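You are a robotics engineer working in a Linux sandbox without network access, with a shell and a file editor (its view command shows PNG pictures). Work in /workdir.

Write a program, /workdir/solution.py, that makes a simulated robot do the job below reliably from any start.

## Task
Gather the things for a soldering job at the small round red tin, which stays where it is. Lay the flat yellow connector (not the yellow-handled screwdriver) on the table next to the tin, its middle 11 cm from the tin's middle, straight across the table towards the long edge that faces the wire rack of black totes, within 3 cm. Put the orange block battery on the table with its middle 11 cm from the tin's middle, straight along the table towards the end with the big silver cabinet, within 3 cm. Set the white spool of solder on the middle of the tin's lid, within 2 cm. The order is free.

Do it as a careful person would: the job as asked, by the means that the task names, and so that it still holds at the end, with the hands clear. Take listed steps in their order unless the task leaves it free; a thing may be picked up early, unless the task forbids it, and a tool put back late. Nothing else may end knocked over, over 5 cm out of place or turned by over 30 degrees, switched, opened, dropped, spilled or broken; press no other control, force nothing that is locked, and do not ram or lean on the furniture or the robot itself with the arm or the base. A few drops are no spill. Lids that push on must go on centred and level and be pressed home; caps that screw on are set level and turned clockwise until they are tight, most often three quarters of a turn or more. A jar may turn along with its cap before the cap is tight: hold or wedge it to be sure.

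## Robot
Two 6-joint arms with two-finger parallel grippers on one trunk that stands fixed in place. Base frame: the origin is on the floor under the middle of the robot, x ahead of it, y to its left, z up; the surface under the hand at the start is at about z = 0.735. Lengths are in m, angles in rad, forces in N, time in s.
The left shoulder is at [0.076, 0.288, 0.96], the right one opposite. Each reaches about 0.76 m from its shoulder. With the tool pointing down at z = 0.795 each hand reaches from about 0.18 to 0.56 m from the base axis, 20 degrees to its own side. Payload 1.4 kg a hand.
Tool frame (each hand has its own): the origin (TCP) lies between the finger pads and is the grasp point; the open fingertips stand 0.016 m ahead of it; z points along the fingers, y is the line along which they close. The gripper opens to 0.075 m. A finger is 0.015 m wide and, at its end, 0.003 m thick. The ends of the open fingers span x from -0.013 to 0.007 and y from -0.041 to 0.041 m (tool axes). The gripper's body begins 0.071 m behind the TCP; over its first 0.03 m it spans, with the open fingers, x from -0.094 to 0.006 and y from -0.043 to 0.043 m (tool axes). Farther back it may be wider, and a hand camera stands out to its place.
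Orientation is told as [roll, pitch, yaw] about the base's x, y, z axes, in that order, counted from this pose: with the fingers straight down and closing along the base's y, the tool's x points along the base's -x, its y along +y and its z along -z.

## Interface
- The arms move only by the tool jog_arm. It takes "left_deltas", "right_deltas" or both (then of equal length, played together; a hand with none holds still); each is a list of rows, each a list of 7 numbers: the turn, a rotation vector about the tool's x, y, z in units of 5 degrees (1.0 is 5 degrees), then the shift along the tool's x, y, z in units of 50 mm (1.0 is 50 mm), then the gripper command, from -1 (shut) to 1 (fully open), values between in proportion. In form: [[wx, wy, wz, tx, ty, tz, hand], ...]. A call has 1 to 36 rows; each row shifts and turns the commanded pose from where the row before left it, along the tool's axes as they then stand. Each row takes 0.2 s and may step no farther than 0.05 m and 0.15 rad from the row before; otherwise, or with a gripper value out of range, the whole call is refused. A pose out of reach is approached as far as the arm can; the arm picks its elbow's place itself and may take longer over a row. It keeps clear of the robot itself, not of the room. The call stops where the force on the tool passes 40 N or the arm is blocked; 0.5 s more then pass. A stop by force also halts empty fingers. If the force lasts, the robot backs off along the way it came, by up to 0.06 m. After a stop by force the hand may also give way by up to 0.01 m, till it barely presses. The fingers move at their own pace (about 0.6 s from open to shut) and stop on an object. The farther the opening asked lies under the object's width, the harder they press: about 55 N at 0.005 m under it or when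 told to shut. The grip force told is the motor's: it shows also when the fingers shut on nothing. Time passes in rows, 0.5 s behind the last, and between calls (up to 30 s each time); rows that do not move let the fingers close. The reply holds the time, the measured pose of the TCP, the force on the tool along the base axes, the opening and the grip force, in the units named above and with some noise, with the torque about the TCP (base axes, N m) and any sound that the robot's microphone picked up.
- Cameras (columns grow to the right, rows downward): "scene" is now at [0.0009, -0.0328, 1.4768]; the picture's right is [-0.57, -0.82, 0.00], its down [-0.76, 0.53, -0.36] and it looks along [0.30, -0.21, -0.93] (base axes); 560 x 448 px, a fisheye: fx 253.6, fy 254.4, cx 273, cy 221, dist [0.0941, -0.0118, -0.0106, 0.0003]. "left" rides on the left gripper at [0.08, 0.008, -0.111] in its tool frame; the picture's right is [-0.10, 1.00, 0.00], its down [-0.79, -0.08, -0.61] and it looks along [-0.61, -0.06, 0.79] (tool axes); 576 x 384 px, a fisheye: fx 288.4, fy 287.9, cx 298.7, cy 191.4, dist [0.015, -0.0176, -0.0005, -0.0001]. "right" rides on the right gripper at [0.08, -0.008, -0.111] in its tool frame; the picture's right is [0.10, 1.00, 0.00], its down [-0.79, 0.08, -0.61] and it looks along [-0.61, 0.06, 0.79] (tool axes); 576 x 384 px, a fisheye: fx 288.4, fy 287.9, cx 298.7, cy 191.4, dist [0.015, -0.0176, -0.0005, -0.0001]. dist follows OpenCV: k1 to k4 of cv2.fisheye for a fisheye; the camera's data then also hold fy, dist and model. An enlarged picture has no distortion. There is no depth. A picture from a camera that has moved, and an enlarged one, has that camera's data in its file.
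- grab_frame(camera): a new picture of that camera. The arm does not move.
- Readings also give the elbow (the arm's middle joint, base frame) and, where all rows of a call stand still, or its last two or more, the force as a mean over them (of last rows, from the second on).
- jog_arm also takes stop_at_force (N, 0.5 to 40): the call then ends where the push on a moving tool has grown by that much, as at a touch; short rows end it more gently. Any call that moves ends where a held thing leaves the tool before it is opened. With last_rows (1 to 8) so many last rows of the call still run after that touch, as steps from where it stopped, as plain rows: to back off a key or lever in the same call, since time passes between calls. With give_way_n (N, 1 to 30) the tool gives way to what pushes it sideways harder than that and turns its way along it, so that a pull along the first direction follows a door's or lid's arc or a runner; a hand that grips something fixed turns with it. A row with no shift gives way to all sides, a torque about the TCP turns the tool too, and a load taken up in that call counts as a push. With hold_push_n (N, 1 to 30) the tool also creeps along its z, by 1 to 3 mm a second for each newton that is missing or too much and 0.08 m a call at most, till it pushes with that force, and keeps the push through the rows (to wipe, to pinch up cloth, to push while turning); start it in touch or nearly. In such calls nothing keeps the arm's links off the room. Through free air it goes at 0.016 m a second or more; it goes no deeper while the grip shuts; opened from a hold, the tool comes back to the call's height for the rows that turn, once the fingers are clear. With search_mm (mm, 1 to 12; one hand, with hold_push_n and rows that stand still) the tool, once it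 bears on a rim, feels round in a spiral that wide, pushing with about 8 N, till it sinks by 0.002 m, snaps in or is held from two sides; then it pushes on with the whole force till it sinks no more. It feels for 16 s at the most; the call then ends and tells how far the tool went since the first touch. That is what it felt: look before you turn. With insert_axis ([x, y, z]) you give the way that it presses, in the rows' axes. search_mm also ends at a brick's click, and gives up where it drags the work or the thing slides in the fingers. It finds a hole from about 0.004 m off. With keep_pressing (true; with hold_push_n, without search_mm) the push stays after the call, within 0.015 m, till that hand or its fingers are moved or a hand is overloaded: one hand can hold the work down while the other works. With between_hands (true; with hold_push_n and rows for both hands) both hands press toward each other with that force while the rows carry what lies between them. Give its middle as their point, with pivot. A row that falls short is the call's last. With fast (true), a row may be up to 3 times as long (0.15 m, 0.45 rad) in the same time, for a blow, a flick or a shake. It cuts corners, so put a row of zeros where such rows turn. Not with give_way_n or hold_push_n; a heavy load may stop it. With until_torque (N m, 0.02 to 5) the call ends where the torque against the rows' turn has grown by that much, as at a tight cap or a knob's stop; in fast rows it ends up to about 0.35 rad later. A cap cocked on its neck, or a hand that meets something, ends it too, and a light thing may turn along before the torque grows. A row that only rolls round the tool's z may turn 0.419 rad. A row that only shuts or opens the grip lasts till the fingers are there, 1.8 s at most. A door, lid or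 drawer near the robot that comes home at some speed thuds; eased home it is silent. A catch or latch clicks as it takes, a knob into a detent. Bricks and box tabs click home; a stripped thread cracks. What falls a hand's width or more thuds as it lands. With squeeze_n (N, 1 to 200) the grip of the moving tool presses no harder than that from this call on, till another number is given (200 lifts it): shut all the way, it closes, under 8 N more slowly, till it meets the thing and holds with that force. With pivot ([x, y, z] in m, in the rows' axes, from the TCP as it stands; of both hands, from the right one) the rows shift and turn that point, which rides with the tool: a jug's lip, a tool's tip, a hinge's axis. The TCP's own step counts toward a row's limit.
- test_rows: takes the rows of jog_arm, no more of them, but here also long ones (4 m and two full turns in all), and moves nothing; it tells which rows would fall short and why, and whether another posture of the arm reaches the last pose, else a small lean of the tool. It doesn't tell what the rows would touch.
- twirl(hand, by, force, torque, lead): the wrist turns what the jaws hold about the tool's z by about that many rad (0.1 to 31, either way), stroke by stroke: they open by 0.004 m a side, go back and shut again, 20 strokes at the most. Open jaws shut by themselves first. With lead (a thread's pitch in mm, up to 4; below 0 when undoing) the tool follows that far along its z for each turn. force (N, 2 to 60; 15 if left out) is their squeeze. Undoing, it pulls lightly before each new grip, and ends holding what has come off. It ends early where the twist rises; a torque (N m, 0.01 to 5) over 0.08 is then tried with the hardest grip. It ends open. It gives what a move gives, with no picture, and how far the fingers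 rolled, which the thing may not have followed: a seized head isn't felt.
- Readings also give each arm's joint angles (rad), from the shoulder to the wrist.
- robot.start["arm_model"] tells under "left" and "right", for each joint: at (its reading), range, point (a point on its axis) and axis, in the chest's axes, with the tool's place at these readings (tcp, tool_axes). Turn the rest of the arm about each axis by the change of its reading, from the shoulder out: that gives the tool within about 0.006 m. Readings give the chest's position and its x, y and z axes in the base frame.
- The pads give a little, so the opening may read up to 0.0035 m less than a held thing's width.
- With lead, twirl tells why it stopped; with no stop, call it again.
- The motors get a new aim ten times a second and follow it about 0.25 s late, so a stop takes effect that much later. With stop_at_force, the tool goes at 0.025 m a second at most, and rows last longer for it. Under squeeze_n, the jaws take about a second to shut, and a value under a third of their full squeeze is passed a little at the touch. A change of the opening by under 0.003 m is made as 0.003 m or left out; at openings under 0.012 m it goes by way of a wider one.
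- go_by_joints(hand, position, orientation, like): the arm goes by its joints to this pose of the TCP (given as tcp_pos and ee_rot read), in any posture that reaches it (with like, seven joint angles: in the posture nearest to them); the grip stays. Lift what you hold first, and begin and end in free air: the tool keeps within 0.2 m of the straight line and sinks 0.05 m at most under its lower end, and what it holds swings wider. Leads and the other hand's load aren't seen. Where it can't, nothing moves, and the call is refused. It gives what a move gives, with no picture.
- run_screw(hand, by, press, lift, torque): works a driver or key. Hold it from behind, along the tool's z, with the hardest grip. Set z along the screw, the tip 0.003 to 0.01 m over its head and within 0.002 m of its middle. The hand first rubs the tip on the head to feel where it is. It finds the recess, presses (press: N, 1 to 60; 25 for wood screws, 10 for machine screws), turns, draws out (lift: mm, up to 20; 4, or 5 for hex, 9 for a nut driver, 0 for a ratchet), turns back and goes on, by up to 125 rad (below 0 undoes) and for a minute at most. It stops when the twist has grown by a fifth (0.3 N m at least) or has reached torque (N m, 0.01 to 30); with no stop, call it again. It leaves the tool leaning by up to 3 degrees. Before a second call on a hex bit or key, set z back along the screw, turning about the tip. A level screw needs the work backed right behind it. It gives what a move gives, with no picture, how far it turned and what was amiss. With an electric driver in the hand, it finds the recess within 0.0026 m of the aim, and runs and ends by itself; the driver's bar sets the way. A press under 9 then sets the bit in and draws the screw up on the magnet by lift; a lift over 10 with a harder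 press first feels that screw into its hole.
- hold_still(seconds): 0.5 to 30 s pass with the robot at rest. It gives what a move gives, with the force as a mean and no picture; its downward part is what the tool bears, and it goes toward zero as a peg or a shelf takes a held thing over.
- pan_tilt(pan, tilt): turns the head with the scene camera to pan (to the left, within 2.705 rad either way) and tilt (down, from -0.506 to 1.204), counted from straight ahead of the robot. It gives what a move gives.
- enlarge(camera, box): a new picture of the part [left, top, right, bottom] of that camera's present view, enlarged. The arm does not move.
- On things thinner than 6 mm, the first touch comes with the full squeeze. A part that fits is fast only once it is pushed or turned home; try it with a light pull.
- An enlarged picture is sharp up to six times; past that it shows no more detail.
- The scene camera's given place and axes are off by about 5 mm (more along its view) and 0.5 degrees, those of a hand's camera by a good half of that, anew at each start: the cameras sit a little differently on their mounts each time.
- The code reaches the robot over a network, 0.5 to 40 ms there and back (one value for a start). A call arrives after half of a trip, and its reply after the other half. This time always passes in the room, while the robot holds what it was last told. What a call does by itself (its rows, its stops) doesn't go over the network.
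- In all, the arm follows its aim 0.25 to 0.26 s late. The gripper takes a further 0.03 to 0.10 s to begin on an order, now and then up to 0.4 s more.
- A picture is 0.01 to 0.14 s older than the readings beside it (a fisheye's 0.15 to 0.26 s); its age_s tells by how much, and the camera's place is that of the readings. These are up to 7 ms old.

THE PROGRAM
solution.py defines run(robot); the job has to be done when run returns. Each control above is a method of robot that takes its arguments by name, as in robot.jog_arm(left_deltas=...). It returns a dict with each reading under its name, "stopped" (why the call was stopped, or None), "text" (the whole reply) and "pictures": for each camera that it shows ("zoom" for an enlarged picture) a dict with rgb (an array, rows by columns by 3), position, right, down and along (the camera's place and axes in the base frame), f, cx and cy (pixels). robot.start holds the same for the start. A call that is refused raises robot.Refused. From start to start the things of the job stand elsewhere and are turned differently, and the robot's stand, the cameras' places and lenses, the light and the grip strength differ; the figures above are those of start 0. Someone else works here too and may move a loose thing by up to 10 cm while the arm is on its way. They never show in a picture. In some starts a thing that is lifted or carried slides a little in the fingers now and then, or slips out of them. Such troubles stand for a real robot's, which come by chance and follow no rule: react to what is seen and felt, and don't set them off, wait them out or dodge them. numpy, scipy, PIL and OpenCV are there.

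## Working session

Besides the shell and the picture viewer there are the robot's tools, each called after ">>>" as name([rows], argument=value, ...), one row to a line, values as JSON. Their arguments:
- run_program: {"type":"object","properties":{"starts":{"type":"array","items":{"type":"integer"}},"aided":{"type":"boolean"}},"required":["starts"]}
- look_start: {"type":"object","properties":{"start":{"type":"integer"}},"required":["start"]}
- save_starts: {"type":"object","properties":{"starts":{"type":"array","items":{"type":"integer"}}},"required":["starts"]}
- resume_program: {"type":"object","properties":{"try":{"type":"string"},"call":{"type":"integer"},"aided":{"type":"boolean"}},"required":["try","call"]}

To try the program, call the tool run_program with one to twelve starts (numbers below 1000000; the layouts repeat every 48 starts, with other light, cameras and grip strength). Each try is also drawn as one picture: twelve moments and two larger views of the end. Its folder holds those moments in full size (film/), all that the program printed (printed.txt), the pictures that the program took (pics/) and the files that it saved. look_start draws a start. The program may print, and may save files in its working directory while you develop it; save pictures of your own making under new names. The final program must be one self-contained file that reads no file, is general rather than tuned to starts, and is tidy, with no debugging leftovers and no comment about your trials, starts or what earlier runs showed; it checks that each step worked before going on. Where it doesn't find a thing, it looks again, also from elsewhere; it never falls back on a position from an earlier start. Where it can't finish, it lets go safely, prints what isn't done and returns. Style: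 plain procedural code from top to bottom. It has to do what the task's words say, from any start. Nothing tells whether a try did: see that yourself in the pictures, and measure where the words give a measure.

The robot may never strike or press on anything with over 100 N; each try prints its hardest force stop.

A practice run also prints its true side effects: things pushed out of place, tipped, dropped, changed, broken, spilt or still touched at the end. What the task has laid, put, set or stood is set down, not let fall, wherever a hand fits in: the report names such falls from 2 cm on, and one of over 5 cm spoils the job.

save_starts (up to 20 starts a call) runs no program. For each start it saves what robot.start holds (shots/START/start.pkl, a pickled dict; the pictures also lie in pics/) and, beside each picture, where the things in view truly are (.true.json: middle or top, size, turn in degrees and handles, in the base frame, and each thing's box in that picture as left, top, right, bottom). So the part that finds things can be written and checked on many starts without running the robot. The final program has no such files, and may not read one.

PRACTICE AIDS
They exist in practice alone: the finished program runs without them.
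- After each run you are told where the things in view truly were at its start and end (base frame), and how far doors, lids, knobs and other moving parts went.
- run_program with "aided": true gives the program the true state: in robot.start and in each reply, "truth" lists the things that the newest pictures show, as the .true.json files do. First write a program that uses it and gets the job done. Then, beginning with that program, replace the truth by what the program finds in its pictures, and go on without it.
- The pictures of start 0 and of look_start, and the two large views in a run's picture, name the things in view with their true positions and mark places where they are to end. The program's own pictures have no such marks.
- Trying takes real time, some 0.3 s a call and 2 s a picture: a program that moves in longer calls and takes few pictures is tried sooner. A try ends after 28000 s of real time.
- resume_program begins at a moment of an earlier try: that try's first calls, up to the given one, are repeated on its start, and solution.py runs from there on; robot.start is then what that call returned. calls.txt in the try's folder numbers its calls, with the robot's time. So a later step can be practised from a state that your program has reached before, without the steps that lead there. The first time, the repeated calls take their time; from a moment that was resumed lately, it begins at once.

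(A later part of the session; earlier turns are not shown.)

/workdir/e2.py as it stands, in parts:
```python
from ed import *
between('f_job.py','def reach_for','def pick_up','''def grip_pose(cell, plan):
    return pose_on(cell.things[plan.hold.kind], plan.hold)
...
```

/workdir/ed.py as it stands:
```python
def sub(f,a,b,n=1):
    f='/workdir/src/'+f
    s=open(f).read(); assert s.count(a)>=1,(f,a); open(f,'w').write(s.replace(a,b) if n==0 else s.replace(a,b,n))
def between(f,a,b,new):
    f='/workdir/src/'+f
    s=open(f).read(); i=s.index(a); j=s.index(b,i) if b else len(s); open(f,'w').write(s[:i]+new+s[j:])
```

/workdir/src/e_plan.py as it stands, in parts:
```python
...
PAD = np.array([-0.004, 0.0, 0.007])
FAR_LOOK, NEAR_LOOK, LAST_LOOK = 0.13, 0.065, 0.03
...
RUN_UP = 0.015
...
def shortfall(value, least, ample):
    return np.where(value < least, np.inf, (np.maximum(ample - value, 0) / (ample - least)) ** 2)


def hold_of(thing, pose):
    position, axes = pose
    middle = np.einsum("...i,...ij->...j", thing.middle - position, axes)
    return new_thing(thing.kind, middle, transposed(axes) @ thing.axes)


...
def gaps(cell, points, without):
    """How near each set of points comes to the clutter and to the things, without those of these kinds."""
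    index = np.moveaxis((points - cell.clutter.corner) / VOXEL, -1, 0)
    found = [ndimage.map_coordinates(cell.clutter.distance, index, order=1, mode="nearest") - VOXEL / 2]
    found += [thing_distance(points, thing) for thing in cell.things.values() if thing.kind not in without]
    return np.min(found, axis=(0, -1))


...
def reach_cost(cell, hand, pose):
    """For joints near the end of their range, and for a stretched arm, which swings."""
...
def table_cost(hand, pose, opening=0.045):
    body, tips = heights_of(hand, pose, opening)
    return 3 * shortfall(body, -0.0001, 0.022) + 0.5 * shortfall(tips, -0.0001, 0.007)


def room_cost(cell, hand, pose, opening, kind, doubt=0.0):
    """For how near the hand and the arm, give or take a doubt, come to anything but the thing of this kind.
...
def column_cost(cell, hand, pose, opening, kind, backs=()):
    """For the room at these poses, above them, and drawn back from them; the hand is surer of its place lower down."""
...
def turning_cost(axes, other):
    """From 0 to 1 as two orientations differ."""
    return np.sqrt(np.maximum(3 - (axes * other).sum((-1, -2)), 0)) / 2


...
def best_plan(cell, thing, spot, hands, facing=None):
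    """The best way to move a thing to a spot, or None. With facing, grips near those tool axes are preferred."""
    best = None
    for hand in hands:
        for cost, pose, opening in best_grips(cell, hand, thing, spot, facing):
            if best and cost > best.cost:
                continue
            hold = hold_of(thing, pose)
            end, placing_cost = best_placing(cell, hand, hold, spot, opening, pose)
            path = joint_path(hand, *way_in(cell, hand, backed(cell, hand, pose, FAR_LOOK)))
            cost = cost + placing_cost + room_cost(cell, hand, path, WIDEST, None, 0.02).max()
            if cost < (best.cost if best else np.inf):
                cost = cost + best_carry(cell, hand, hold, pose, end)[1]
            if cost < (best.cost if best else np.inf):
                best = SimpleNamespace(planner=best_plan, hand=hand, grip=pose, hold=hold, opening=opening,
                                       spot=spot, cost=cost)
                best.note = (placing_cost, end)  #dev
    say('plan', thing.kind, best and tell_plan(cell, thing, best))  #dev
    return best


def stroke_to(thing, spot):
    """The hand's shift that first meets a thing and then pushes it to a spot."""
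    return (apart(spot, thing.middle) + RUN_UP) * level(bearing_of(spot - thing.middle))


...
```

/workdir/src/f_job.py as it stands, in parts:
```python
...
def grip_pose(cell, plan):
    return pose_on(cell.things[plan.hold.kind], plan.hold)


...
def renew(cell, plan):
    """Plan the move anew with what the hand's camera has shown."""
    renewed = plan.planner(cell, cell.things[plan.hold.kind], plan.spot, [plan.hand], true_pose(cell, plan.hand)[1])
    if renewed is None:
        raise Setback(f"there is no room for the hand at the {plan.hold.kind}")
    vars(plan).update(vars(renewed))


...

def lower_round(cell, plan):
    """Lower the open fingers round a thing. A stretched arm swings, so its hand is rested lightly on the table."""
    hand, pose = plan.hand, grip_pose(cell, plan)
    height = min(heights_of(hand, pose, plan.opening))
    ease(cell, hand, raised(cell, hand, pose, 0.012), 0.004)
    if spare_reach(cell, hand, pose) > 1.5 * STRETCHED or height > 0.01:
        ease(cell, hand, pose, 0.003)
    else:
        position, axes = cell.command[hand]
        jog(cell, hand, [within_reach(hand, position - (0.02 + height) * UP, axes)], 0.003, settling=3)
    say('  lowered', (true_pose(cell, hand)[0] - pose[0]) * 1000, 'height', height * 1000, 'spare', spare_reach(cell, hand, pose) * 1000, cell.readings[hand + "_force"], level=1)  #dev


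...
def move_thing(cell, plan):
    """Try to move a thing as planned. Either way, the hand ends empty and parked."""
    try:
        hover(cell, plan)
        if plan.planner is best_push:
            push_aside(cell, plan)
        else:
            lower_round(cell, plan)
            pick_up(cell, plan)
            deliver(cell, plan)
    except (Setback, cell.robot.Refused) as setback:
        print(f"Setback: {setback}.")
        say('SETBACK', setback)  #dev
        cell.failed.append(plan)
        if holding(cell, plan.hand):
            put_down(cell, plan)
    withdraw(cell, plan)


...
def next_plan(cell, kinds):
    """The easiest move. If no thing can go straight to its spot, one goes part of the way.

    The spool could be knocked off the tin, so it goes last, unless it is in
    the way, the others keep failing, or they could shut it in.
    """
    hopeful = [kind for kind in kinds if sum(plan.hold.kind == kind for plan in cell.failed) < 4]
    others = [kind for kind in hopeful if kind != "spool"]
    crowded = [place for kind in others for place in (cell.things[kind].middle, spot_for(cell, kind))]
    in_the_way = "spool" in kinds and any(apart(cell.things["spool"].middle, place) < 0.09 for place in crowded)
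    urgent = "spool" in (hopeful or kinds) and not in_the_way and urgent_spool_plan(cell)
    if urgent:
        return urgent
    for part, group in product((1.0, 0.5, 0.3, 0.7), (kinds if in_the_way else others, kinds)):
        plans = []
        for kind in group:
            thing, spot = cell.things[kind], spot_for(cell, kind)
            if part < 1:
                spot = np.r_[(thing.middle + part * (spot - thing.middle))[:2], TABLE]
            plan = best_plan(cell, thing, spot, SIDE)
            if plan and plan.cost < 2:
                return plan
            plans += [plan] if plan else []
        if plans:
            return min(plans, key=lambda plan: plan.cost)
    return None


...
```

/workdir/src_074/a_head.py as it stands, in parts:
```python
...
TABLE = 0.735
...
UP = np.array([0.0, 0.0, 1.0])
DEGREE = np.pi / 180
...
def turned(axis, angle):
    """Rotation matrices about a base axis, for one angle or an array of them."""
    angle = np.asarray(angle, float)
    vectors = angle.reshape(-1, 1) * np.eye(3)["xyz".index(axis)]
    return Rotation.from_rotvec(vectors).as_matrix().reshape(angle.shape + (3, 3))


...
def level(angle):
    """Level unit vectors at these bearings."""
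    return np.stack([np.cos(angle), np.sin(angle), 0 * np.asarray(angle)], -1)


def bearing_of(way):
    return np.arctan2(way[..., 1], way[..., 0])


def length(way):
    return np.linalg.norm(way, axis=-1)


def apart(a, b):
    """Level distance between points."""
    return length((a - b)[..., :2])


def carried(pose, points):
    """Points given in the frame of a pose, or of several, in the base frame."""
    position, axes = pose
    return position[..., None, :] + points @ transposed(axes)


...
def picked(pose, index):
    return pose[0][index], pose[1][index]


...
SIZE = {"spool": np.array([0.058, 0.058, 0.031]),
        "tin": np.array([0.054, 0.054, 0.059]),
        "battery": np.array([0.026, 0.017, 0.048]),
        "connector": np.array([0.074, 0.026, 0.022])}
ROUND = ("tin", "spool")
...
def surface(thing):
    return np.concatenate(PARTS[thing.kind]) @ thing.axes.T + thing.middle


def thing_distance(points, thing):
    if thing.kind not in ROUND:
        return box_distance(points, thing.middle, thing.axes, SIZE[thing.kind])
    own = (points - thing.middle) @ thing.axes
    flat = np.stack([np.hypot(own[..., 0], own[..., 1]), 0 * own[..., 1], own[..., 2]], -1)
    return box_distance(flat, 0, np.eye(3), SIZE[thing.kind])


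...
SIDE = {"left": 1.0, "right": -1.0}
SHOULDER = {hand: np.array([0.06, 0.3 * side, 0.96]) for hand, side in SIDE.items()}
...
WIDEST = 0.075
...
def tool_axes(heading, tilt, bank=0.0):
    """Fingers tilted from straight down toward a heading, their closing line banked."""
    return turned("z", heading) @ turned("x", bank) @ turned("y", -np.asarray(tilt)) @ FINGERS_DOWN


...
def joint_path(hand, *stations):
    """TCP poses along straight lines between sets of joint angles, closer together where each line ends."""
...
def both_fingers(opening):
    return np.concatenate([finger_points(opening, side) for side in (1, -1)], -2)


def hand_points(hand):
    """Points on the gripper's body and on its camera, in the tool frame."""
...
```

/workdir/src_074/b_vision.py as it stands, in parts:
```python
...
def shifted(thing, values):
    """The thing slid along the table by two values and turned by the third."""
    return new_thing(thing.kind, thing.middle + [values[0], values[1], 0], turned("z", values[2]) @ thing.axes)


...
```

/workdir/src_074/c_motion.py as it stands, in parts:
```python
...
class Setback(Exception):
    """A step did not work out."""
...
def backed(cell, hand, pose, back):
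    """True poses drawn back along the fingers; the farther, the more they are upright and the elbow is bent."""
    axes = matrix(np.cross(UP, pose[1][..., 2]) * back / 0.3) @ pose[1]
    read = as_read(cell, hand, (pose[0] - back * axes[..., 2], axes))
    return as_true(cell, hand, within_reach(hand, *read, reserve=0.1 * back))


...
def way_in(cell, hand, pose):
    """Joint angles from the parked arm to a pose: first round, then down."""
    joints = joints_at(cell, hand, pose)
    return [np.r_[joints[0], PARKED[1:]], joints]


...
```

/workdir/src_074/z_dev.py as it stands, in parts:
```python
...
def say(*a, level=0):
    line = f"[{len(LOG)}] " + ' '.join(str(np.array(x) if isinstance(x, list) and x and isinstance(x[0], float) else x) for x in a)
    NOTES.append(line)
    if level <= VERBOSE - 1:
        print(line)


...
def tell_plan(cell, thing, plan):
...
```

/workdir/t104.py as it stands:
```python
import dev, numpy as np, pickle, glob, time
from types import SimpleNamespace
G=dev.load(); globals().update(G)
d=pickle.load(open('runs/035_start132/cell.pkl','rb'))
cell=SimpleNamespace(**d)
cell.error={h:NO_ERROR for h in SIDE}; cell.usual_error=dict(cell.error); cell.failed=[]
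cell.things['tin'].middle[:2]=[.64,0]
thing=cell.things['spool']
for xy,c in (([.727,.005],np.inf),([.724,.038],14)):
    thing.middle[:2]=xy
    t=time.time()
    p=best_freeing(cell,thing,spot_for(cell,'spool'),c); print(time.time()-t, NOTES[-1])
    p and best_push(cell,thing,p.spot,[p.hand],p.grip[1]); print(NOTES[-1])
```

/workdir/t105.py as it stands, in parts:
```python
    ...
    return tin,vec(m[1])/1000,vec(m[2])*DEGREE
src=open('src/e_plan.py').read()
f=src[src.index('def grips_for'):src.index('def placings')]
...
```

>>> run_program(starts=[132,180,324,372], aided=true)

```text
start 132: the program ran to its end; ended at 529 s after 319 calls; force stops 0; side effects: none; picture: runs/075_start132/film.png
truly, at the start (base frame, m): thermocouple connector middle [0.312, -0.072, 0.746], turned 76.0 degrees; work table top [0.46, 0.1, 0.735], turned 90.0 degrees; block battery middle [0.593, -0.176, 0.759], turned 103.0 degrees; solder spool middle [0.727, 0.005, 0.75], turned -162.0 degrees; flux tin lid middle [0.64, 0.0, 0.788], turned 90.0 degrees; usb plug middle [0.392, -0.211, 0.738], turned 100.0 degrees; power adapter middle [0.445, -0.152, 0.749], turned -120.0 degrees; stepper motor middle [0.42, -0.045, 0.764], turned 100.0 degrees; screwdriver middle [0.411, 0.302, 0.747], turned 20.0 degrees; motor connector middle [0.525, 0.214, 0.745], turned 90.0 degrees; data plug middle [0.524, -0.335, 0.739], turned 90.0 degrees
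truly, at the end (base frame, m): thermocouple connector middle [0.528, 0.0, 0.746], turned 83.0 degrees; work table top [0.46, 0.1, 0.735], turned 90.0 degrees; block battery middle [0.645, 0.112, 0.759], turned 111.0 degrees; solder spool middle [0.765, 0.001, 0.75], turned -142.0 degrees; flux tin lid middle [0.638, 0.002, 0.788], turned 90.0 degrees
truly, parts that move: laptop lid turns from 0 (shut) to 135 (open) degrees: 107 at the start, 107 to 107 on the way, 107 at the end; carton lid turns from 0 (shut) to 150 (open) degrees: -0 at the start, -0 to -0 on the way, -0 at the end
Setback: the spool is not in the fingers.
Stopped: there is no safe way to move the spool.
Not done: spool.

start 180: the program ran to its end; ended at 1158 s after 573 calls; force stops 0; side effects: none; picture: runs/075_start180/film.png
truly, at the start (base frame, m): thermocouple connector middle [0.312, -0.072, 0.746], turned 76.0 degrees; work table top [0.46, 0.1, 0.735], turned 90.0 degrees; block battery middle [0.593, -0.176, 0.759], turned 103.0 degrees; solder spool middle [0.727, 0.005, 0.75], turned -162.0 degrees; flux tin lid middle [0.64, 0.0, 0.788], turned 90.0 degrees; usb plug middle [0.392, -0.211, 0.738], turned 100.0 degrees; power adapter middle [0.445, -0.152, 0.749], turned -120.0 degrees; stepper motor middle [0.42, -0.045, 0.764], turned 100.0 degrees; screwdriver middle [0.411, 0.302, 0.747], turned 20.0 degrees; motor connector middle [0.525, 0.214, 0.745], turned 90.0 degrees; data plug middle [0.524, -0.335, 0.739], turned 90.0 degrees
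truly, at the end (base frame, m): thermocouple connector middle [0.526, 0.0, 0.746], turned 81.0 degrees; work table top [0.46, 0.1, 0.735], turned 90.0 degrees; block battery middle [0.643, 0.101, 0.759], turned -159.0 degrees; solder spool middle [0.725, 0.03, 0.75], turned -161.0 degrees; flux tin lid middle [0.64, 0.0, 0.788], turned 90.0 degrees
truly, parts that move: laptop lid turns from 0 (shut) to 135 (open) degrees: 107 at the start, 107 to 107 on the way, 107 at the end; blower rotor turns from 0 (shut) to 360 (open) degrees: 0 at the start, 0 to 0 on the way, 0 at the end; carton lid turns from 0 (shut) to 150 (open) degrees: -0 at the start, -0 to -0 on the way, -0 at the end
Setback: there is no room for the hand at the spool.
Setback: there is no room for the hand at the spool.
Setback: there is no room for the hand at the spool.
Setback: there is no room for the hand at the spool.
Setback: there is no room to set the battery down.
Setback: there is no room for the hand at the spool.
Setback: there is no room for the hand at the spool.
Setback: there is no room for the hand at the spool.
Setback: there is no room for the hand at the spool.
Setback: there is no room for the hand at the spool.
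Setback: there is no room for the hand at the spool.
Setback: there is no room for the hand at the spool.
Setback: there is no room for the hand at the spool.
Not done: spool.

start 324: the program ran to its end; ended at 421 s after 262 calls; force stops 0; side effects: none; picture: runs/075_start324/film.png
truly, at the start (base frame, m): thermocouple connector middle [0.312, -0.072, 0.746], turned 76.0 degrees; work table top [0.46, 0.1, 0.735], turned 90.0 degrees; block battery middle [0.593, -0.176, 0.759], turned 103.0 degrees; solder spool middle [0.727, 0.005, 0.75], turned -162.0 degrees; flux tin lid middle [0.64, 0.0, 0.788], turned 90.0 degrees; power adapter middle [0.445, -0.152, 0.749], turned -120.0 degrees; usb plug middle [0.392, -0.211, 0.738], turned 100.0 degrees; stepper motor middle [0.42, -0.045, 0.764], turned 100.0 degrees; data plug middle [0.524, -0.335, 0.739], turned 90.0 degrees; screwdriver middle [0.411, 0.302, 0.747], turned 20.0 degrees; flux tin middle [0.64, 0.0, 0.763], turned 90.0 degrees; motor connector middle [0.525, 0.214, 0.745], turned 90.0 degrees; usb cable middle [0.59, -0.425, 0.737]
truly, at the end (base frame, m): thermocouple connector middle [0.528, 0.001, 0.746], turned 90.0 degrees; work table top [0.46, 0.1, 0.735], turned 90.0 degrees; block battery middle [0.643, 0.111, 0.759], turned 111.0 degrees; solder spool middle [0.767, -0.007, 0.75], turned -126.0 degrees; flux tin lid middle [0.64, 0.0, 0.788], turned 90.0 degrees
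truly, parts that move: carton lid turns from 0 (shut) to 150 (open) degrees: -0 at the start, -0 to -0 on the way, -0 at the end; laptop lid turns from 0 (shut) to 135 (open) degrees: 107 at the start, 107 to 107 on the way, 107 at the end
Setback: the spool is not in the fingers.
Stopped: there is no safe way to move the spool.
Not done: spool.

start 372: the program ran to its end; ended at 432 s after 272 calls; force stops 0; side effects: none; picture: runs/075_start372/film.png
truly, at the start (base frame, m): thermocouple connector middle [0.312, -0.072, 0.746], turned 76.0 degrees; work table top [0.46, 0.1, 0.735], turned 90.0 degrees; block battery middle [0.593, -0.176, 0.759], turned 103.0 degrees; solder spool middle [0.727, 0.005, 0.75], turned -162.0 degrees; flux tin lid middle [0.64, 0.0, 0.788], turned 90.0 degrees; usb plug middle [0.392, -0.211, 0.738], turned 100.0 degrees; power adapter middle [0.445, -0.152, 0.749], turned -120.0 degrees; stepper motor middle [0.42, -0.045, 0.764], turned 100.0 degrees; screwdriver middle [0.411, 0.302, 0.747], turned 20.0 degrees; data plug middle [0.524, -0.335, 0.739], turned 90.0 degrees; motor connector middle [0.525, 0.214, 0.745], turned 90.0 degrees; flux tin middle [0.64, 0.0, 0.763], turned 90.0 degrees
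truly, at the end (base frame, m): thermocouple connector middle [0.527, 0.0, 0.746], turned 71.0 degrees; work table top [0.46, 0.1, 0.735], turned 90.0 degrees; block battery middle [0.648, 0.111, 0.759], turned 110.0 degrees; solder spool middle [0.637, 0.003, 0.81], turned -161.0 degrees; flux tin lid middle [0.64, 0.0, 0.788], turned 90.0 degrees
truly, parts that move: carton lid turns from 0 (shut) to 150 (open) degrees: -0 at the start, -0 to -0 on the way, -0 at the end; laptop lid turns from 0 (shut) to 135 (open) degrees: 107 at the start, 107 to 107 on the way, 107 at the end
The connector, the battery and the spool are in place.
```

```bash
cd /workdir; for r in 075_start132 075_start324 075_start180 075_start372; do echo == $r; grep -h "freeing\|push \|SETB\|pushed 1\|  error\|lowered\|  grip\|find scene spool" runs/$r/notes.txt | cut -c1-260 | head -22; done
```

```text
== 075_start132
[25] find scene spool [735.9 -10.7 750.5] yaw 7  err [  8.9 -15.7] trueyaw -162.0 1.0
[41] freeing 15.727701374181548 5.282065587806478 [ -2.2  39.9 -15.5]
[44]   error [ -0.7 -13.4   4.3] [-0.8 -4.5 -2.1]
[44] push [-3.5 44.   0. ] [ 4.7 10. ] right cost 17.1 (place 0.0) [727.6 -51.4 797.3] head -5 tilt 51 bank 77 pad [ -6.2 -43.3  46.5] open 75 gaps [35.5 48.8 27.3] spare 12 -> [724.1  -7.4 797.3] head -5 tilt 51 bank 77
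[47]   error [ -0.8 -12.9   3.2] [-0.8 -5.2 -2.1]
[50]   error [ -1.5 -16.3   7.8] [-1.  -4.6 -2.5]
[54]   error [ -2.2 -15.9   8.2] [-1.3 -5.3 -2.4]
[61]   pushed 1 [-0.1 -0.8  1.2] spoo [727.  32. 750.] -169.0 conn [312. -72. 746.] 76.0 [-3.8 -1.4  2.7]
[73] find scene spool [735.6  16.8 750.5] yaw -1  err [  8.6 -15.2] trueyaw -169.0 1.0
[88] freeing 16.44212486329412 5.599910421926932 [ -1.1  12.  -15.5]
[91]   error [  1.  -10.1   7.7] [-1.8 -3.9 -1.6]
[91] push [-2.6 23.7  0. ] [1.8 8. ] right cost 15.3 (place 0.0) [725.6 -18.6 796.1] head 8 tilt 60 bank 67 pad [ -1.5 -37.4  45.7] open 75 gaps [17.7 28.8 30. ] spare 6 -> [723.    5.2 796.1] head 8 tilt 60 bank 67
[94]   error [ -0.7 -12.8   4.3] [-0.9 -5.2 -1.8]
[97]   error [ -2.3 -15.8   8.2] [-1.3 -5.1 -2. ]
[97] push [-3.  21.3  0. ] [0.5 1.5] right cost 21.2 (place 0.0) [732.6 -27.3 797.9] head -60 tilt 0 bank 82 pad [  5.4 -48.8  46.4] open 75 gaps [19.5 21.4 28.2] spare 6 -> [729.6  -6.1 797.9] head -60 tilt 0 bank 82
[102]   error [ -0.6 -19.3   8.7] [-1.5 -4.1  0.6]
[110]   pushed 1 [ 0.8 -2.1  0.9] spoo [728.  41. 750.] -168.0 conn [312. -72. 746.] 76.0 [-4.2 -2.   1.6]
[122] find scene spool [736.1  25.5 750.5] yaw -1  err [  8.1 -15.5] trueyaw -168.0 1.0
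[141]   error [  7.6 -13.9  -7.8] [0.1 0.1 2.3]
[145]   error [  5.7 -17.3  -9.3] [0.2 0.4 2.4]
[152]   error [  9.1 -13.9  -6.7] [-0.1  0.7  3.5]
[158]   error [ 10.7 -17.2  -6.1] [0.9 1.8 2.4]
== 075_start324
[27] find scene spool [727.1  11.  750.5] yaw 1  err [0.1 6. ] trueyaw -162.0 0.99
[43] freeing 11.630454158526213 5.158228740576048 [ -2.5  39.9 -15.5]
[46]   error [-7.6  3.  -1.8] [-0.9 -5.1  1.7]
[46] push [-4.7 51.6  0. ] [6.2 7.9] right cost 12.0 (place 0.0) [723.6 -39.8 797.9] head -55 tilt 0 bank 82 pad [  3.2 -49.2  46.4] open 75 gaps [38.7 52.8 28.2] spare 14 -> [718.9  11.8 797.9] head -55 tilt 0 bank 82
[49]   error [-8.   4.4 -1.6] [-0.9 -5.2  1.8]
[53]   error [-10.1   4.9   3.6] [-1.2 -5.   1.4]
[58]   error [-10.6   5.1   4.4] [-1.3 -5.   1.5]
[65]   pushed 1 [-0.8  0.8  1.7] spoo [728.  38. 750.] -171.0 conn [312. -72. 746.] 76.0 [-7.2 -2.4  3.9]
[77] find scene spool [727.9  43.7 750.5] yaw -0  err [-0.1  5.7] trueyaw -172.0 0.94
[96]   error [ 1.2  6.4 -9.7] [-0.3  0.3  1.7]
[100]   error [ 3.4  6.3 -7.7] [-0.6  0.6  2.6]
[105]   error [ 4.7  3.3 -7.3] [0.4 1.6 1.6]
[113]   lowered [ 0.5  0.3 -0.9] height 0.0 spare 17.1190541421814 [-3.1  0.9  1.7]
[114]   grip 0.0 39.1
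[114] SETBACK the spool is not in the fingers
[121] find scene spool [766.5  -0.4 750.5] yaw 1  err [-0.5  6.6] trueyaw -126.0 0.95
[136] freeing inf None None
[141]   error [ 7.4  6.3 -8.5] [ 2.7 -0.3  0.4]
[145]   error [ 7.   7.5 -8.9] [ 2.6 -0.5  0.4]
[150]   error [ 6.4  7.9 -9.4] [ 2.4 -0.6  0.4]
[152]   lowered [ 0.1 -0.4  1.1] height 2.6803703482636703 spare 109.0935761188222 [-0.1  0.5  0.9]
[153]   grip 0.0258 53.9
== 075_start180
[24] find scene spool [726.4  -0.7 750.5] yaw -0  err [-0.6 -5.7] trueyaw -162.0 1.0
[39] freeing 11.564943194424092 4.035513963656736 [ -2.2  39.9 -15.5]
[42]   error [-11.9  -4.2   1.7] [-0.8 -5.5  1.5]
[42] push [-5.5 46.1  0. ] [ 5.8 11.5] right cost 16.3 (place 0.0) [721.5 -44.1 797.3] head -4 tilt 51 bank 77 pad [  0.8 -43.6  46.5] open 75 gaps [35.6 52.7 27.3] spare 10 -> [716.1   2.1 797.3] head -4 tilt 51 bank 77
[45]   error [-14.6  -5.4   5.4] [-0.9 -5.3  1.2]
[49]   error [-14.   -4.9   5. ] [-1.1 -5.7  1.2]
[55]   pushed 1 [ 0.1 -1.   3. ] spoo [725.  30. 750.] -161.0 conn [312. -72. 746.] 76.0 [-3.  -0.9  1.6]
[67] find scene spool [724.4  24.6 750.5] yaw 0  err [-0.6 -5.4] trueyaw -161.0 0.94
[82] freeing 11.298213683539313 11.60824059471253 [ -1.9  24.9 -15.5]
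[85]   error [-10.1  -5.3   3.2] [-0.5 -4.1  0.9]
[85] SETBACK there is no room for the hand at the spool
[92] find scene spool [724.4  24.6 750.5] yaw 1  err [-0.6 -5.4] trueyaw -161.0 0.98
[107] freeing 11.309960862195226 11.602992537661496 [ -1.9  24.9 -15.5]
[110]   error [-10.1  -4.    3.2] [-0.6 -4.2  0.8]
[110] SETBACK there is no room for the hand at the spool
[117] find scene spool [724.4  24.5 750.5] yaw -3  err [-0.6 -5.5] trueyaw -161.0 0.98
[132] freeing 11.328793994763068 11.660356786726718 [ -1.9  24.9 -15.5]
[135]   error [-10.6  -4.3   2.8] [-0.5 -4.3  0.9]
[135] SETBACK there is no room for the hand at the spool
[142] find scene spool [724.4  24.5 750.5] yaw -3  err [-0.6 -5.5] trueyaw -161.0 0.97
[157] freeing 11.31580235474736 11.621754955783684 [ -1.9  24.9 -15.5]
[160]   error [-9.4 -3.   3.9] [-0.9 -4.1  0.6]
== 075_start372
[25] find scene spool [730.8   5.2 750.5] yaw -3  err [3.8 0.2] trueyaw -162.0 1.0
[40] freeing 12.691494438699232 5.089062821903418 [ -2.3  39.9 -15.5]
[43]   error [-5.8 -3.9  1.3] [-0.6 -5.3  0.4]
[43] push [-4.8 45.7  0. ] [3.7 4.7] right cost 16.7 (place 0.0) [729.6 -41.3 798.4] head -60 tilt 0 bank 79 pad [  6.6 -47.9  46.5] open 75 gaps [27.6 46.9 32.7] spare 15 -> [724.8   4.4 798.4] head -60 tilt 0 bank 79
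[46]   error [-6.3 -3.4  2.4] [-1.2 -5.4  0.4]
[51]   error [-10.1  -1.6   5.2] [-1.5 -5.5  0.1]
[56]   error [-9.5 -3.3  5.9] [-1.4 -4.2  0.4]
[62]   pushed 1 [-0.9  0.9  1.5] spoo [722.  36. 750.] -158.0 conn [312. -72. 746.] 76.0 [-1.7 -1.8  1.6]
[73] find scene spool [725.4  36.8 750.5] yaw 3  err [3.4 0.8] trueyaw -158.0 1.0
[92]   error [ 2.5 -1.2 -3.2] [ 1.2  1.2 -0.1]
[96]   error [ 0.7 -0.6 -6.1] [-0.2  0.9  1.5]
[102]   error [ 1.4 -0.1 -5.1] [1.2 1.4 1.6]
[105]   lowered [-0.3 -1.  -0.8] height 0.0 spare 7.388574219628796 [-8.9  2.7  5.1]
[106]   grip 0.0566 54.5
[112]   error [ 1.9  0.6 -6.6] [1.2 1.8 1.7]
[140] find scene spool [640.3   3.  809.5] yaw 0  err [3.3 0. ] trueyaw -161.0 1.0
[159]   error [ 4.7  1.5 -4.5] [ 2.2 -0.9  0.6]
[163]   error [ 5.3  1.3 -3.4] [ 2.6 -0.4  0.6]
[168]   error [ 5.8  3.1 -3.3] [ 2.1 -0.6  0.6]
[170]   lowered [-0.4  1.3 -1.3] height 5.65933840396915 spare 110.87374269574096 [-1.2  2.5  0.8]
[171]   grip 0.0252 53.5
[177]   error [ 2.4  0.5 -4.2] [ 1.9 -0.  -0.1]
```

```bash
cd /workdir && for r in 075_start132 075_start324 075_start372 073_start132 073_start324 073_start372 073_start36 074_start84 074_start228 074_start276 074_start36; do echo == $r; python - <<EOF
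L=open('runs/$r/notes.txt').read().splitlines()
p=[k for k,l in enumerate(L) if 'pushed 1' in l]
g=[k for k,l in enumerate(L) if '  grip' in l and k>p[0]][0]
pl=[l for l in L[:g] if 'plan spool' in l][-1]
print(L[[k for k in p if k<g][-1]][:80]); print(pl[:190]); print([l for l in L[:g] if '  error' in l][-1], L[g-1][:100]); print(L[g])
EOF
done
```

```text
== 075_start132
[110]   pushed 1 [ 0.8 -2.1  0.9] spoo [728.  41. 750.] -168.0 conn [312. -72. 7
[152] plan spool left cost 12.4 (place 0.0) [723.1  38.1 768.5] head -45 tilt 62 bank 0 pad [-7.4  7.  18.2] open 75 gaps [35.4  9.4 -0. ] spare 8 -> [632.4  -0.7 827.5] head -43 tilt 62 ban
[158]   error [ 10.7 -17.2  -6.1] [0.9 1.8 2.4] [167]   lowered [-0.1 -0.  -0.6] height -1.1102230246251565e-13 spare 17.0117414360354 [-0.1  0.6  1
[168]   grip 0.0 41.6
== 075_start324
[65]   pushed 1 [-0.8  0.8  1.7] spoo [728.  38. 750.] -171.0 conn [312. -72. 74
[100] plan spool left cost 13.1 (place 0.0) [716.3  54.8 768.5] head -45 tilt 62 bank 0 pad [-7.   7.4 18.2] open 75 gaps [33.2  7.1  0. ] spare 8 -> [627.5  18.8 827.5] head -47 tilt 62 ban
[105]   error [ 4.7  3.3 -7.3] [0.4 1.6 1.6] [113]   lowered [ 0.5  0.3 -0.9] height 0.0 spare 17.1190541421814 [-3.1  0.9  1.7]
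[114]   grip 0.0 39.1
== 075_start372
[62]   pushed 1 [-0.9  0.9  1.5] spoo [722.  36. 750.] -158.0 conn [312. -72. 74
[96] plan spool left cost 17.2 (place 0.1) [714.6  46.3 764.3] head -45 tilt 60 bank 0 pad [-6.8  7.5 13.7] open 75 gaps [28.9  1.7 -0. ] spare 6 -> [630.9  13.8 823.3] head -48 tilt 60 bank
[102]   error [ 1.4 -0.1 -5.1] [1.2 1.4 1.6] [105]   lowered [-0.3 -1.  -0.8] height 0.0 spare 7.388574219628796 [-8.9  2.7  5.1]
[106]   grip 0.0566 54.5
== 073_start132
[67]   pushed 1 [-1.   1.   0.9] spoo [726.  38. 750.] -168.0 conn [312. -72. 74
[108] plan spool left cost 16.8 (place 0.1) [723.1  35.1 768.5] head -50 tilt 62 bank 0 pad [-6.9  7.5 18.2] open 75 gaps [40.2 11.4 -0. ] spare 2 -> [635.2  -2.  827.5] head -47 tilt 62 ban
[113]   error [  9.7 -13.8  -6.7] [-0.6  1.4  3.3] [116]   lowered [-3.4  0.2 -6.9] height -1.1102230246251565e-13 spare -0.19062807271053028 [-4.2  1.
[117]   grip 0.0542 54.4
== 073_start324
[62]   pushed 1 [ 0.5 -1.3  1.7] spoo [732.  40. 750.] -174.0 conn [312. -72. 74
[97] plan spool left cost 13.7 (place 0.0) [720.2  55.6 764.3] head -40 tilt 60 bank 0 pad [-7.8  6.4 13.7] open 75 gaps [27.9  3.5 -0. ] spare 9 -> [624.9  18.1 823.3] head -39 tilt 60 bank
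[102]   error [ 4.7  5.3 -6.5] [-0.1  0.6  1.7] [111]   lowered [ 2.6 -0.   5.3] height -1.1102230246251565e-13 spare 10.03570872248627 [-1.2 -0.2  
[112]   grip 0.0554 54.0
== 073_start372
[63]   pushed 1 [0.  0.9 1.7] spoo [725.  39. 750.] -159.0 conn [312. -72. 746.]
[94] plan spool left cost 17.5 (place 0.0) [715.5  49.1 764.3] head -40 tilt 60 bank 0 pad [-7.8  6.5 13.7] open 75 gaps [26.1  0.6  0. ] spare 11 -> [628.9  11.9 823.3] head -40 tilt 60 ban
[105]   error [ 3.1 -2.9 -5.6] [ 0.7  1.7 -0.4] [114]   lowered [ 0.6 -0.1  1.4] height 1.1102230246251565e-13 spare 20.6772163826483 [-7.5  2.5  1.
[115]   grip 0.0547 54.8
== 073_start36
[60]   pushed 1 [-0.5  0.5  1.4] spoo [724.  38. 750.] -162.0 conn [312. -72. 74
[328] plan spool left cost 36.7 (place 0.0) [706.1  54.4 768.5] head -40 tilt 62 bank 0 pad [-7.4  6.9 18.2] open 75 gaps [26.1  0.3  0. ] spare 8 -> [620.5  18.2 827.5] head -43 tilt 62 ban
[333]   error [-11.4  10.5  -6.8] [0.5 1.7 1.6] [342]   lowered [ 1.7 -0.4  3.9] height 0.0 spare 15.840165663029037 [-2.   0.2  0.7]
[343]   grip 0.0571 53.2
== 074_start84
[59]   pushed 1 [-0.8  0.   1. ] spoo [725.  40. 750.] -164.0 conn [312. -72. 74
[94] plan spool left cost 15.3 (place 0.0) [720.5  44.7 764.3] head -40 tilt 60 bank 0 pad [-7.7  6.6 13.7] open 75 gaps [27.8  2.4  0. ] spare 8 -> [633.    6.2 823.3] head -41 tilt 60 bank
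[99]   error [ 6.5 -1.4 -5.3] [0.8 1.8 1.6] [107]   lowered [ 1.5 -0.1  3.3] height 1.1102230246251565e-13 spare 16.634890870893592 [-2.8  1.5  
[108]   grip 0.0568 54.2
== 074_start228
[84]   pushed 1 [1.8 0.  1.6] spoo [726.  47. 750.] -169.0 conn [312. -72. 746.]
[115] plan spool left cost 12.8 (place 0.0) [710.5  59.4 764.3] head -40 tilt 60 bank 0 pad [-8.   6.3 13.7] open 75 gaps [29.3  4.6  0. ] spare 11 -> [618.7  19.3 823.3] head -38 tilt 60 ba
[124]   error [-4.5  5.7 -8.4] [-0.5  0.5  0.4] [126]   lowered [-0.6 -0.6 -4.7] height 1.1102230246251565e-13 spare 13.946115454828934 [-6.6  1.   
[127]   grip 0.0558 54.2
== 074_start276
[57]   pushed 1 [ 0.  -0.8  0.9] spoo [726.  40. 750.] -168.0 conn [312. -72. 74
[88] plan spool left cost 15.0 (place 0.0) [721.6  49.7 764.3] head -40 tilt 60 bank 0 pad [-7.8  6.5 13.7] open 75 gaps [27.8  2.5  0. ] spare 11 -> [633.6  10.9 823.3] head -40 tilt 60 ban
[99]   error [12.   1.8 -9.5] [0.5 1.6 1. ] [108]   lowered [ 0.6 -0.1  1.8] height 0.0 spare 20.615700759602063 [-2.7  0.7  2.4]
[109]   grip 0.0552 53.7
== 074_start36
[132]   pushed 1 [-0.8 -2.1 -1.7] spoo [725.  44. 750.] -165.0 conn [312. -72. 7
[172] plan spool left cost 15.1 (place 0.1) [707.5  59.2 768.5] head -40 tilt 61 bank 0 pad [-7.3  7.  18.2] open 75 gaps [29.8  4.3 -0. ] spare 9 -> [619.6  19.8 827.5] head -44 tilt 62 ban
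[177]   error [-10.7   9.7  -6.6] [0.5 1.8 0.9] [187]   lowered [-1.5  0.1 -3.2] height -1.1102230246251565e-13 spare 17.93530510850522 [-9.8  2.7  
[188]   grip 0.0568 54.1
```

```bash
cd /workdir && python - <<'EOF'
from ed import *
between('e_plan.py','def stroke_to',None,'''def part_way(thing, spot, part):
    """The point on the table at this part of a thing's way to a spot."""
    return np.r_[(thing.middle + part * (spot - thing.middle))[:2], TABLE]


def stroke_to(thing, spot):
    """The hand's shift that first meets a thing and then pushes it to a spot."""
    return (apart(spot, thing.middle) + RUN_UP) * level(bearing_of(spot - thing.middle))


def best_push(cell, thing, spot, hands, facing=None):
    """The best way to push a round thing to a spot, or None. The hand lies on its side and uses the lower fingertip."""
    stroke, best = stroke_to(thing, spot), None
    shifts = np.linspace(0, 1, 4)[:, None] * stroke
    if gaps(cell, surface(thing) + shifts[:, None], [thing.kind]).min() < 0.01:
        return None
    skew, tilt, roll = np.radians(list(product(range(-30, 31, 5), range(40, 83, 3), np.r_[-100:-40:10, 50:101:10]))).T
    fingertip = thing.middle + 0.01 * UP - (SIZE[thing.kind][0] / 2 + RUN_UP) * stroke / length(stroke)
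    for hand in hands:
        axes = tool_axes(bearing_of(thing.middle - SHOULDER[hand]) + skew, tilt) @ turned("z", roll)
        position = fingertip - 0.016 * axes[..., 2] + np.sign(axes[:, 2:, 1]) * WIDEST / 2 * axes[..., 1]
        cost = np.max([reach_cost(cell, hand, (position + shift, axes)) for shift in shifts], 0)
        cost = cost + table_cost(hand, (position, axes), WIDEST)
        if facing is not None:
            cost = cost + turning_cost(axes, facing)
        keep = np.argsort(cost)[:np.clip(np.isfinite(cost).sum(), 1, 600)]
        pose, cost = picked((position, axes), keep), cost[keep]
        cost = cost + shortfall(thing_distance(carried(pose, both_fingers(WIDEST)), thing).min(-1), 0.005, 0.009)
        cost = cost + column_cost(cell, hand, pose, WIDEST, thing.kind, np.linspace(NEAR_LOOK + 0.02, FAR_LOOK, 3))
        cost = cost + np.max([room_cost(cell, hand, (pose[0] + shift, pose[1]), WIDEST, thing.kind)
                              for shift in shifts], 0)
        pose, cost = picked(pose, cost.argmin()), cost.min()
        path = joint_path(hand, *way_in(cell, hand, backed(cell, hand, pose, FAR_LOOK)))
        cost = cost + room_cost(cell, hand, path, WIDEST, None, 0.02).max()
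        if cost < (best.cost if best else np.inf):
            best = SimpleNamespace(pushing=True, hand=hand, grip=pose, hold=hold_of(thing, pose), opening=WIDEST,
                                   spot=spot, cost=cost)
            best.note = (0, (pose[0] + stroke, pose[1]))  #dev
    best and facing is not None and say('push', stroke * 1000, np.array([gaps(cell, carried(best.note[1], p), [thing.kind]) for p in (hand_points(best.hand), both_fingers(WIDEST))]) * 1000, tell_plan(cell, thing, best))  #dev
    return best


def farthest_push(cell, thing, spot, hands, facing):
    """The push that takes a round thing as far toward a spot as there is room for, or None."""
    pushes = (best_push(cell, thing, part_way(thing, spot, part), hands, facing) for part in np.linspace(1, 0.3, 15))
    return next(filter(None, pushes), None)


def best_freeing(cell, thing, spot, cost):
    """The push across its way that brings the cost of moving a thing to a spot farthest below this one, or None."""
    best = None
    for distance, side, angle in product((0.042, 0.028, 0.014), (1, -1), (75, 90, 105, 120)):
        pushed = shifted(thing, distance * level(bearing_of(spot - thing.middle) + side * angle * DEGREE))
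        push = best_push(cell, thing, np.r_[pushed.middle[:2], TABLE], SIDE)
        onward = push and push.cost / 2 < cost and best_plan(cell, pushed, spot, SIDE)
        if onward and onward.cost + push.cost / 2 < cost:
            best, cost = push, onward.cost + push.cost / 2
    say('freeing', cost, best and best.cost, best and (best.spot - thing.middle) * 1000)  #dev
    return best
''')
sub('e_plan.py','''SimpleNamespace(planner=best_plan, hand=hand, grip=pose, hold=hold, opening=opening,
                                       spot=spot, cost=cost)''','''SimpleNamespace(pushing=False, hand=hand, grip=pose, hold=hold, opening=opening,
                                       spot=spot, cost=cost)''')
sub('f_job.py','''    renewed = plan.planner(cell, cell.things''','''    planner = farthest_push if plan.pushing else best_plan
    renewed = planner(cell, cell.things''')
sub('f_job.py','if plan.planner is best_push:','if plan.pushing:')
sub('f_job.py','''            if part < 1:
                spot = np.r_[(thing.middle + part * (spot - thing.middle))[:2], TABLE]
            plan = best_plan(cell, thing, spot, SIDE)
''','''            plan = best_plan(cell, thing, part_way(thing, spot, part) if part < 1 else spot, SIDE)
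''')
sub('f_job.py','''def lower_round(cell, plan):
    """Lower the open fingers round a thing. A stretched arm swings, so its hand is rested lightly on the table."""
    hand, pose = plan.hand, grip_pose(cell, plan)
''','''def deepened(cell, plan):
    """The grip's pose. A round thing pops out of a grip short of its middle, so the hand goes on as far as it can."""
    (position, axes), thing = grip_pose(cell, plan), cell.things[plan.hold.kind]
    short = (thing.middle - position - axes @ PAD) * [1, 1, 0]
    for part in np.linspace(1, 0.2, 5) if thing.kind in ROUND else []:
        pose = position + part * short, axes
        if np.isfinite(reach_cost(cell, plan.hand, pose) + room_cost(cell, plan.hand, pose, plan.opening, thing.kind)):
            say('  deepened', part * short * 1000, level=1)  #dev
            return pose
    return position, axes


def lower_round(cell, plan):
    """Lower the open fingers round a thing. A stretched arm swings, so its hand is rested lightly on the table."""
    hand, pose = plan.hand, deepened(cell, plan)
''')
EOF
cat > x_spool.py <<'EOF'


MOST_MOVES = 5
_next_plan = next_plan


def next_plan(cell, kinds):
    if "spool" not in kinds or len(cell.failed) >= 3:
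        raise Setback("dev stop")
    plan = _next_plan(cell, kinds)
    if plan and plan.hold.kind != "spool":
        raise Setback("dev stop, other thing")
    return plan
EOF
python build.py dev && python t104.py; nproc; cat build.py
```

```text
1952 lines
49.537567377090454 [0] freeing 10.858679170040801 5.3975750389155435 [ -2.4  41.9 -15.5]
[0] push [-3.3 56.9  0. ] [7.4 9.1] right cost 5.4 (place 0.0) [722.9 -44.4 800.4] head -50 tilt 0 bank 79 pad [  2.8 -48.1  48.5] open 75 gaps [46.  55.  34.7] spare 18 -> [719.7  12.5 800.4] head -50 tilt 0 bank 79
43.5973436832428 [0] freeing 10.018694494296032 8.238769268063471 [ -2.3  13.8 -15.5]
[0] push [-4.7 28.6  0. ] [4.3 8.7] right cost 8.2 (place 0.0) [718.8  -7.7 799.3] head 4 tilt 51 bank 77 pad [  1.8 -44.   48.5] open 75 gaps [26.7 33.1 29.3] spare 9 -> [714.1  20.9 799.3] head 4 tilt 51 bank 77
2
import glob,sys,re
mode=sys.argv[1] if len(sys.argv)>1 else 'dev'
src=''.join(open(f).read() for f in sorted(glob.glob('/workdir/src/[a-y]_*.py')))
if mode=='final':
    src=''.join(l for l in src.splitlines(True) if not l.rstrip().endswith('#dev'))
else:
    for f in sys.argv[2:]: src+='\n\n'+open(f).read()
    src+=open('/workdir/src/z_dev.py').read()
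compile(src,'solution.py','exec')
open('/workdir/solution.py','w').write(src); print(len(src.splitlines()),'lines')
```

```bash
cd /workdir && python build.py dev x_spool.py
```

```text
1967 lines
```

>>> run_program(starts=[132,180,324,36], aided=true)

```text
start 132: the program ran to its end; ended at 244 s after 155 calls; force stops 0; side effects: none; picture: runs/076_start132/film.png
truly, at the start (base frame, m): thermocouple connector middle [0.312, -0.072, 0.746], turned 76.0 degrees; work table top [0.46, 0.1, 0.735], turned 90.0 degrees; block battery middle [0.593, -0.176, 0.759], turned 103.0 degrees; solder spool middle [0.727, 0.005, 0.75], turned -162.0 degrees; flux tin lid middle [0.64, 0.0, 0.788], turned 90.0 degrees; usb plug middle [0.392, -0.211, 0.738], turned 100.0 degrees; power adapter middle [0.445, -0.152, 0.749], turned -120.0 degrees; stepper motor middle [0.42, -0.045, 0.764], turned 100.0 degrees; screwdriver middle [0.411, 0.302, 0.747], turned 20.0 degrees; motor connector middle [0.525, 0.214, 0.745], turned 90.0 degrees; data plug middle [0.524, -0.335, 0.739], turned 90.0 degrees
truly, at the end (base frame, m): thermocouple connector middle [0.312, -0.072, 0.746], turned 76.0 degrees; work table top [0.46, 0.1, 0.735], turned 90.0 degrees; block battery middle [0.593, -0.176, 0.759], turned 103.0 degrees; solder spool middle [0.641, -0.005, 0.81], turned -175.0 degrees; flux tin lid middle [0.64, 0.0, 0.788], turned 90.0 degrees
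truly, parts that move: laptop lid turns from 0 (shut) to 135 (open) degrees: 107 at the start, 107 to 107 on the way, 107 at the end; carton lid turns from 0 (shut) to 150 (open) degrees: -0 at the start, -0 to -0 on the way, -0 at the end
Stopped: dev stop.
Not done: connector, battery.

start 180: the program ran to its end; ended at 287 s after 177 calls; force stops 0; side effects: none; picture: runs/076_start180/film.png
truly, at the start (base frame, m): thermocouple connector middle [0.312, -0.072, 0.746], turned 76.0 degrees; work table top [0.46, 0.1, 0.735], turned 90.0 degrees; block battery middle [0.593, -0.176, 0.759], turned 103.0 degrees; solder spool middle [0.727, 0.005, 0.75], turned -162.0 degrees; flux tin lid middle [0.64, 0.0, 0.788], turned 90.0 degrees; usb plug middle [0.392, -0.211, 0.738], turned 100.0 degrees; power adapter middle [0.445, -0.152, 0.749], turned -120.0 degrees; stepper motor middle [0.42, -0.045, 0.764], turned 100.0 degrees; screwdriver middle [0.411, 0.302, 0.747], turned 20.0 degrees; motor connector middle [0.525, 0.214, 0.745], turned 90.0 degrees; data plug middle [0.524, -0.335, 0.739], turned 90.0 degrees
truly, at the end (base frame, m): thermocouple connector middle [0.312, -0.072, 0.746], turned 76.0 degrees; work table top [0.46, 0.1, 0.735], turned 90.0 degrees; block battery middle [0.593, -0.176, 0.759], turned 103.0 degrees; solder spool middle [0.704, 0.052, 0.75], turned -157.0 degrees; flux tin lid middle [0.64, 0.0, 0.788], turned 90.0 degrees
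truly, parts that move: carton lid turns from 0 (shut) to 150 (open) degrees: -0 at the start, -0 to -0 on the way, -0 at the end
Setback: stopped in row 5 (left hand): the held thing left the tool; the commanded pose is now the measured one.
Setback: stopped in row 1 (left hand): the held thing left the tool; the commanded pose is now the measured one.
Stopped: dev stop, other thing.
Not done: connector, battery, spool.

start 324: the program ran to its end; ended at 245 s after 156 calls; force stops 0; side effects: none; picture: runs/076_start324/film.png
truly, at the start (base frame, m): thermocouple connector middle [0.312, -0.072, 0.746], turned 76.0 degrees; work table top [0.46, 0.1, 0.735], turned 90.0 degrees; block battery middle [0.593, -0.176, 0.759], turned 103.0 degrees; solder spool middle [0.727, 0.005, 0.75], turned -162.0 degrees; flux tin lid middle [0.64, 0.0, 0.788], turned 90.0 degrees; power adapter middle [0.445, -0.152, 0.749], turned -120.0 degrees; usb plug middle [0.392, -0.211, 0.738], turned 100.0 degrees; stepper motor middle [0.42, -0.045, 0.764], turned 100.0 degrees; data plug middle [0.524, -0.335, 0.739], turned 90.0 degrees; screwdriver middle [0.411, 0.302, 0.747], turned 20.0 degrees; flux tin middle [0.64, 0.0, 0.763], turned 90.0 degrees; motor connector middle [0.525, 0.214, 0.745], turned 90.0 degrees; usb cable middle [0.59, -0.425, 0.737]
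truly, at the end (base frame, m): thermocouple connector middle [0.312, -0.072, 0.746], turned 76.0 degrees; work table top [0.46, 0.1, 0.735], turned 90.0 degrees; block battery middle [0.593, -0.176, 0.759], turned 103.0 degrees; solder spool middle [0.646, -0.003, 0.81], turned -170.0 degrees; flux tin lid middle [0.64, 0.0, 0.788], turned 90.0 degrees
truly, parts that move: carton lid turns from 0 (shut) to 150 (open) degrees: -0 at the start, -0 to -0 on the way, -0 at the end
Stopped: dev stop.
Not done: connector, battery.

start 36: the program ran to its end; ended at 242 s after 155 calls; force stops 0; side effects: none; picture: runs/076_start36/film.png
truly, at the start (base frame, m): thermocouple connector middle [0.312, -0.072, 0.746], turned 76.0 degrees; work table top [0.46, 0.1, 0.735], turned 90.0 degrees; block battery middle [0.593, -0.176, 0.759], turned 103.0 degrees; solder spool middle [0.727, 0.005, 0.75], turned -162.0 degrees; flux tin lid middle [0.64, 0.0, 0.788], turned 90.0 degrees; usb plug middle [0.392, -0.211, 0.738], turned 100.0 degrees; power adapter middle [0.445, -0.152, 0.749], turned -120.0 degrees; screwdriver middle [0.411, 0.302, 0.747], turned 20.0 degrees; stepper motor middle [0.42, -0.045, 0.764], turned 100.0 degrees; motor connector middle [0.525, 0.214, 0.745], turned 90.0 degrees; data plug middle [0.524, -0.335, 0.739], turned 90.0 degrees; flux tin middle [0.64, 0.0, 0.763], turned 90.0 degrees; carton lid middle [0.426, 0.452, 0.77], turned to -0.0 degrees (shut 0.0, open 150.0); small carton middle [0.412, 0.452, 0.753], turned 90.0 degrees; usb cable middle [0.59, -0.425, 0.737]; rubber grommet middle [0.671, -0.375, 0.738], turned 90.0 degrees
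truly, at the end (base frame, m): thermocouple connector middle [0.312, -0.072, 0.746], turned 76.0 degrees; work table top [0.46, 0.1, 0.735], turned 90.0 degrees; block battery middle [0.593, -0.176, 0.759], turned 103.0 degrees; solder spool middle [0.642, -0.001, 0.81], turned -168.0 degrees; flux tin lid middle [0.64, 0.0, 0.788], turned 89.0 degrees
truly, parts that move: carton lid turns from 0 (shut) to 150 (open) degrees: -0 at the start, -0 to -0 on the way, -0 at the end
Stopped: dev stop.
Not done: connector, battery.
```

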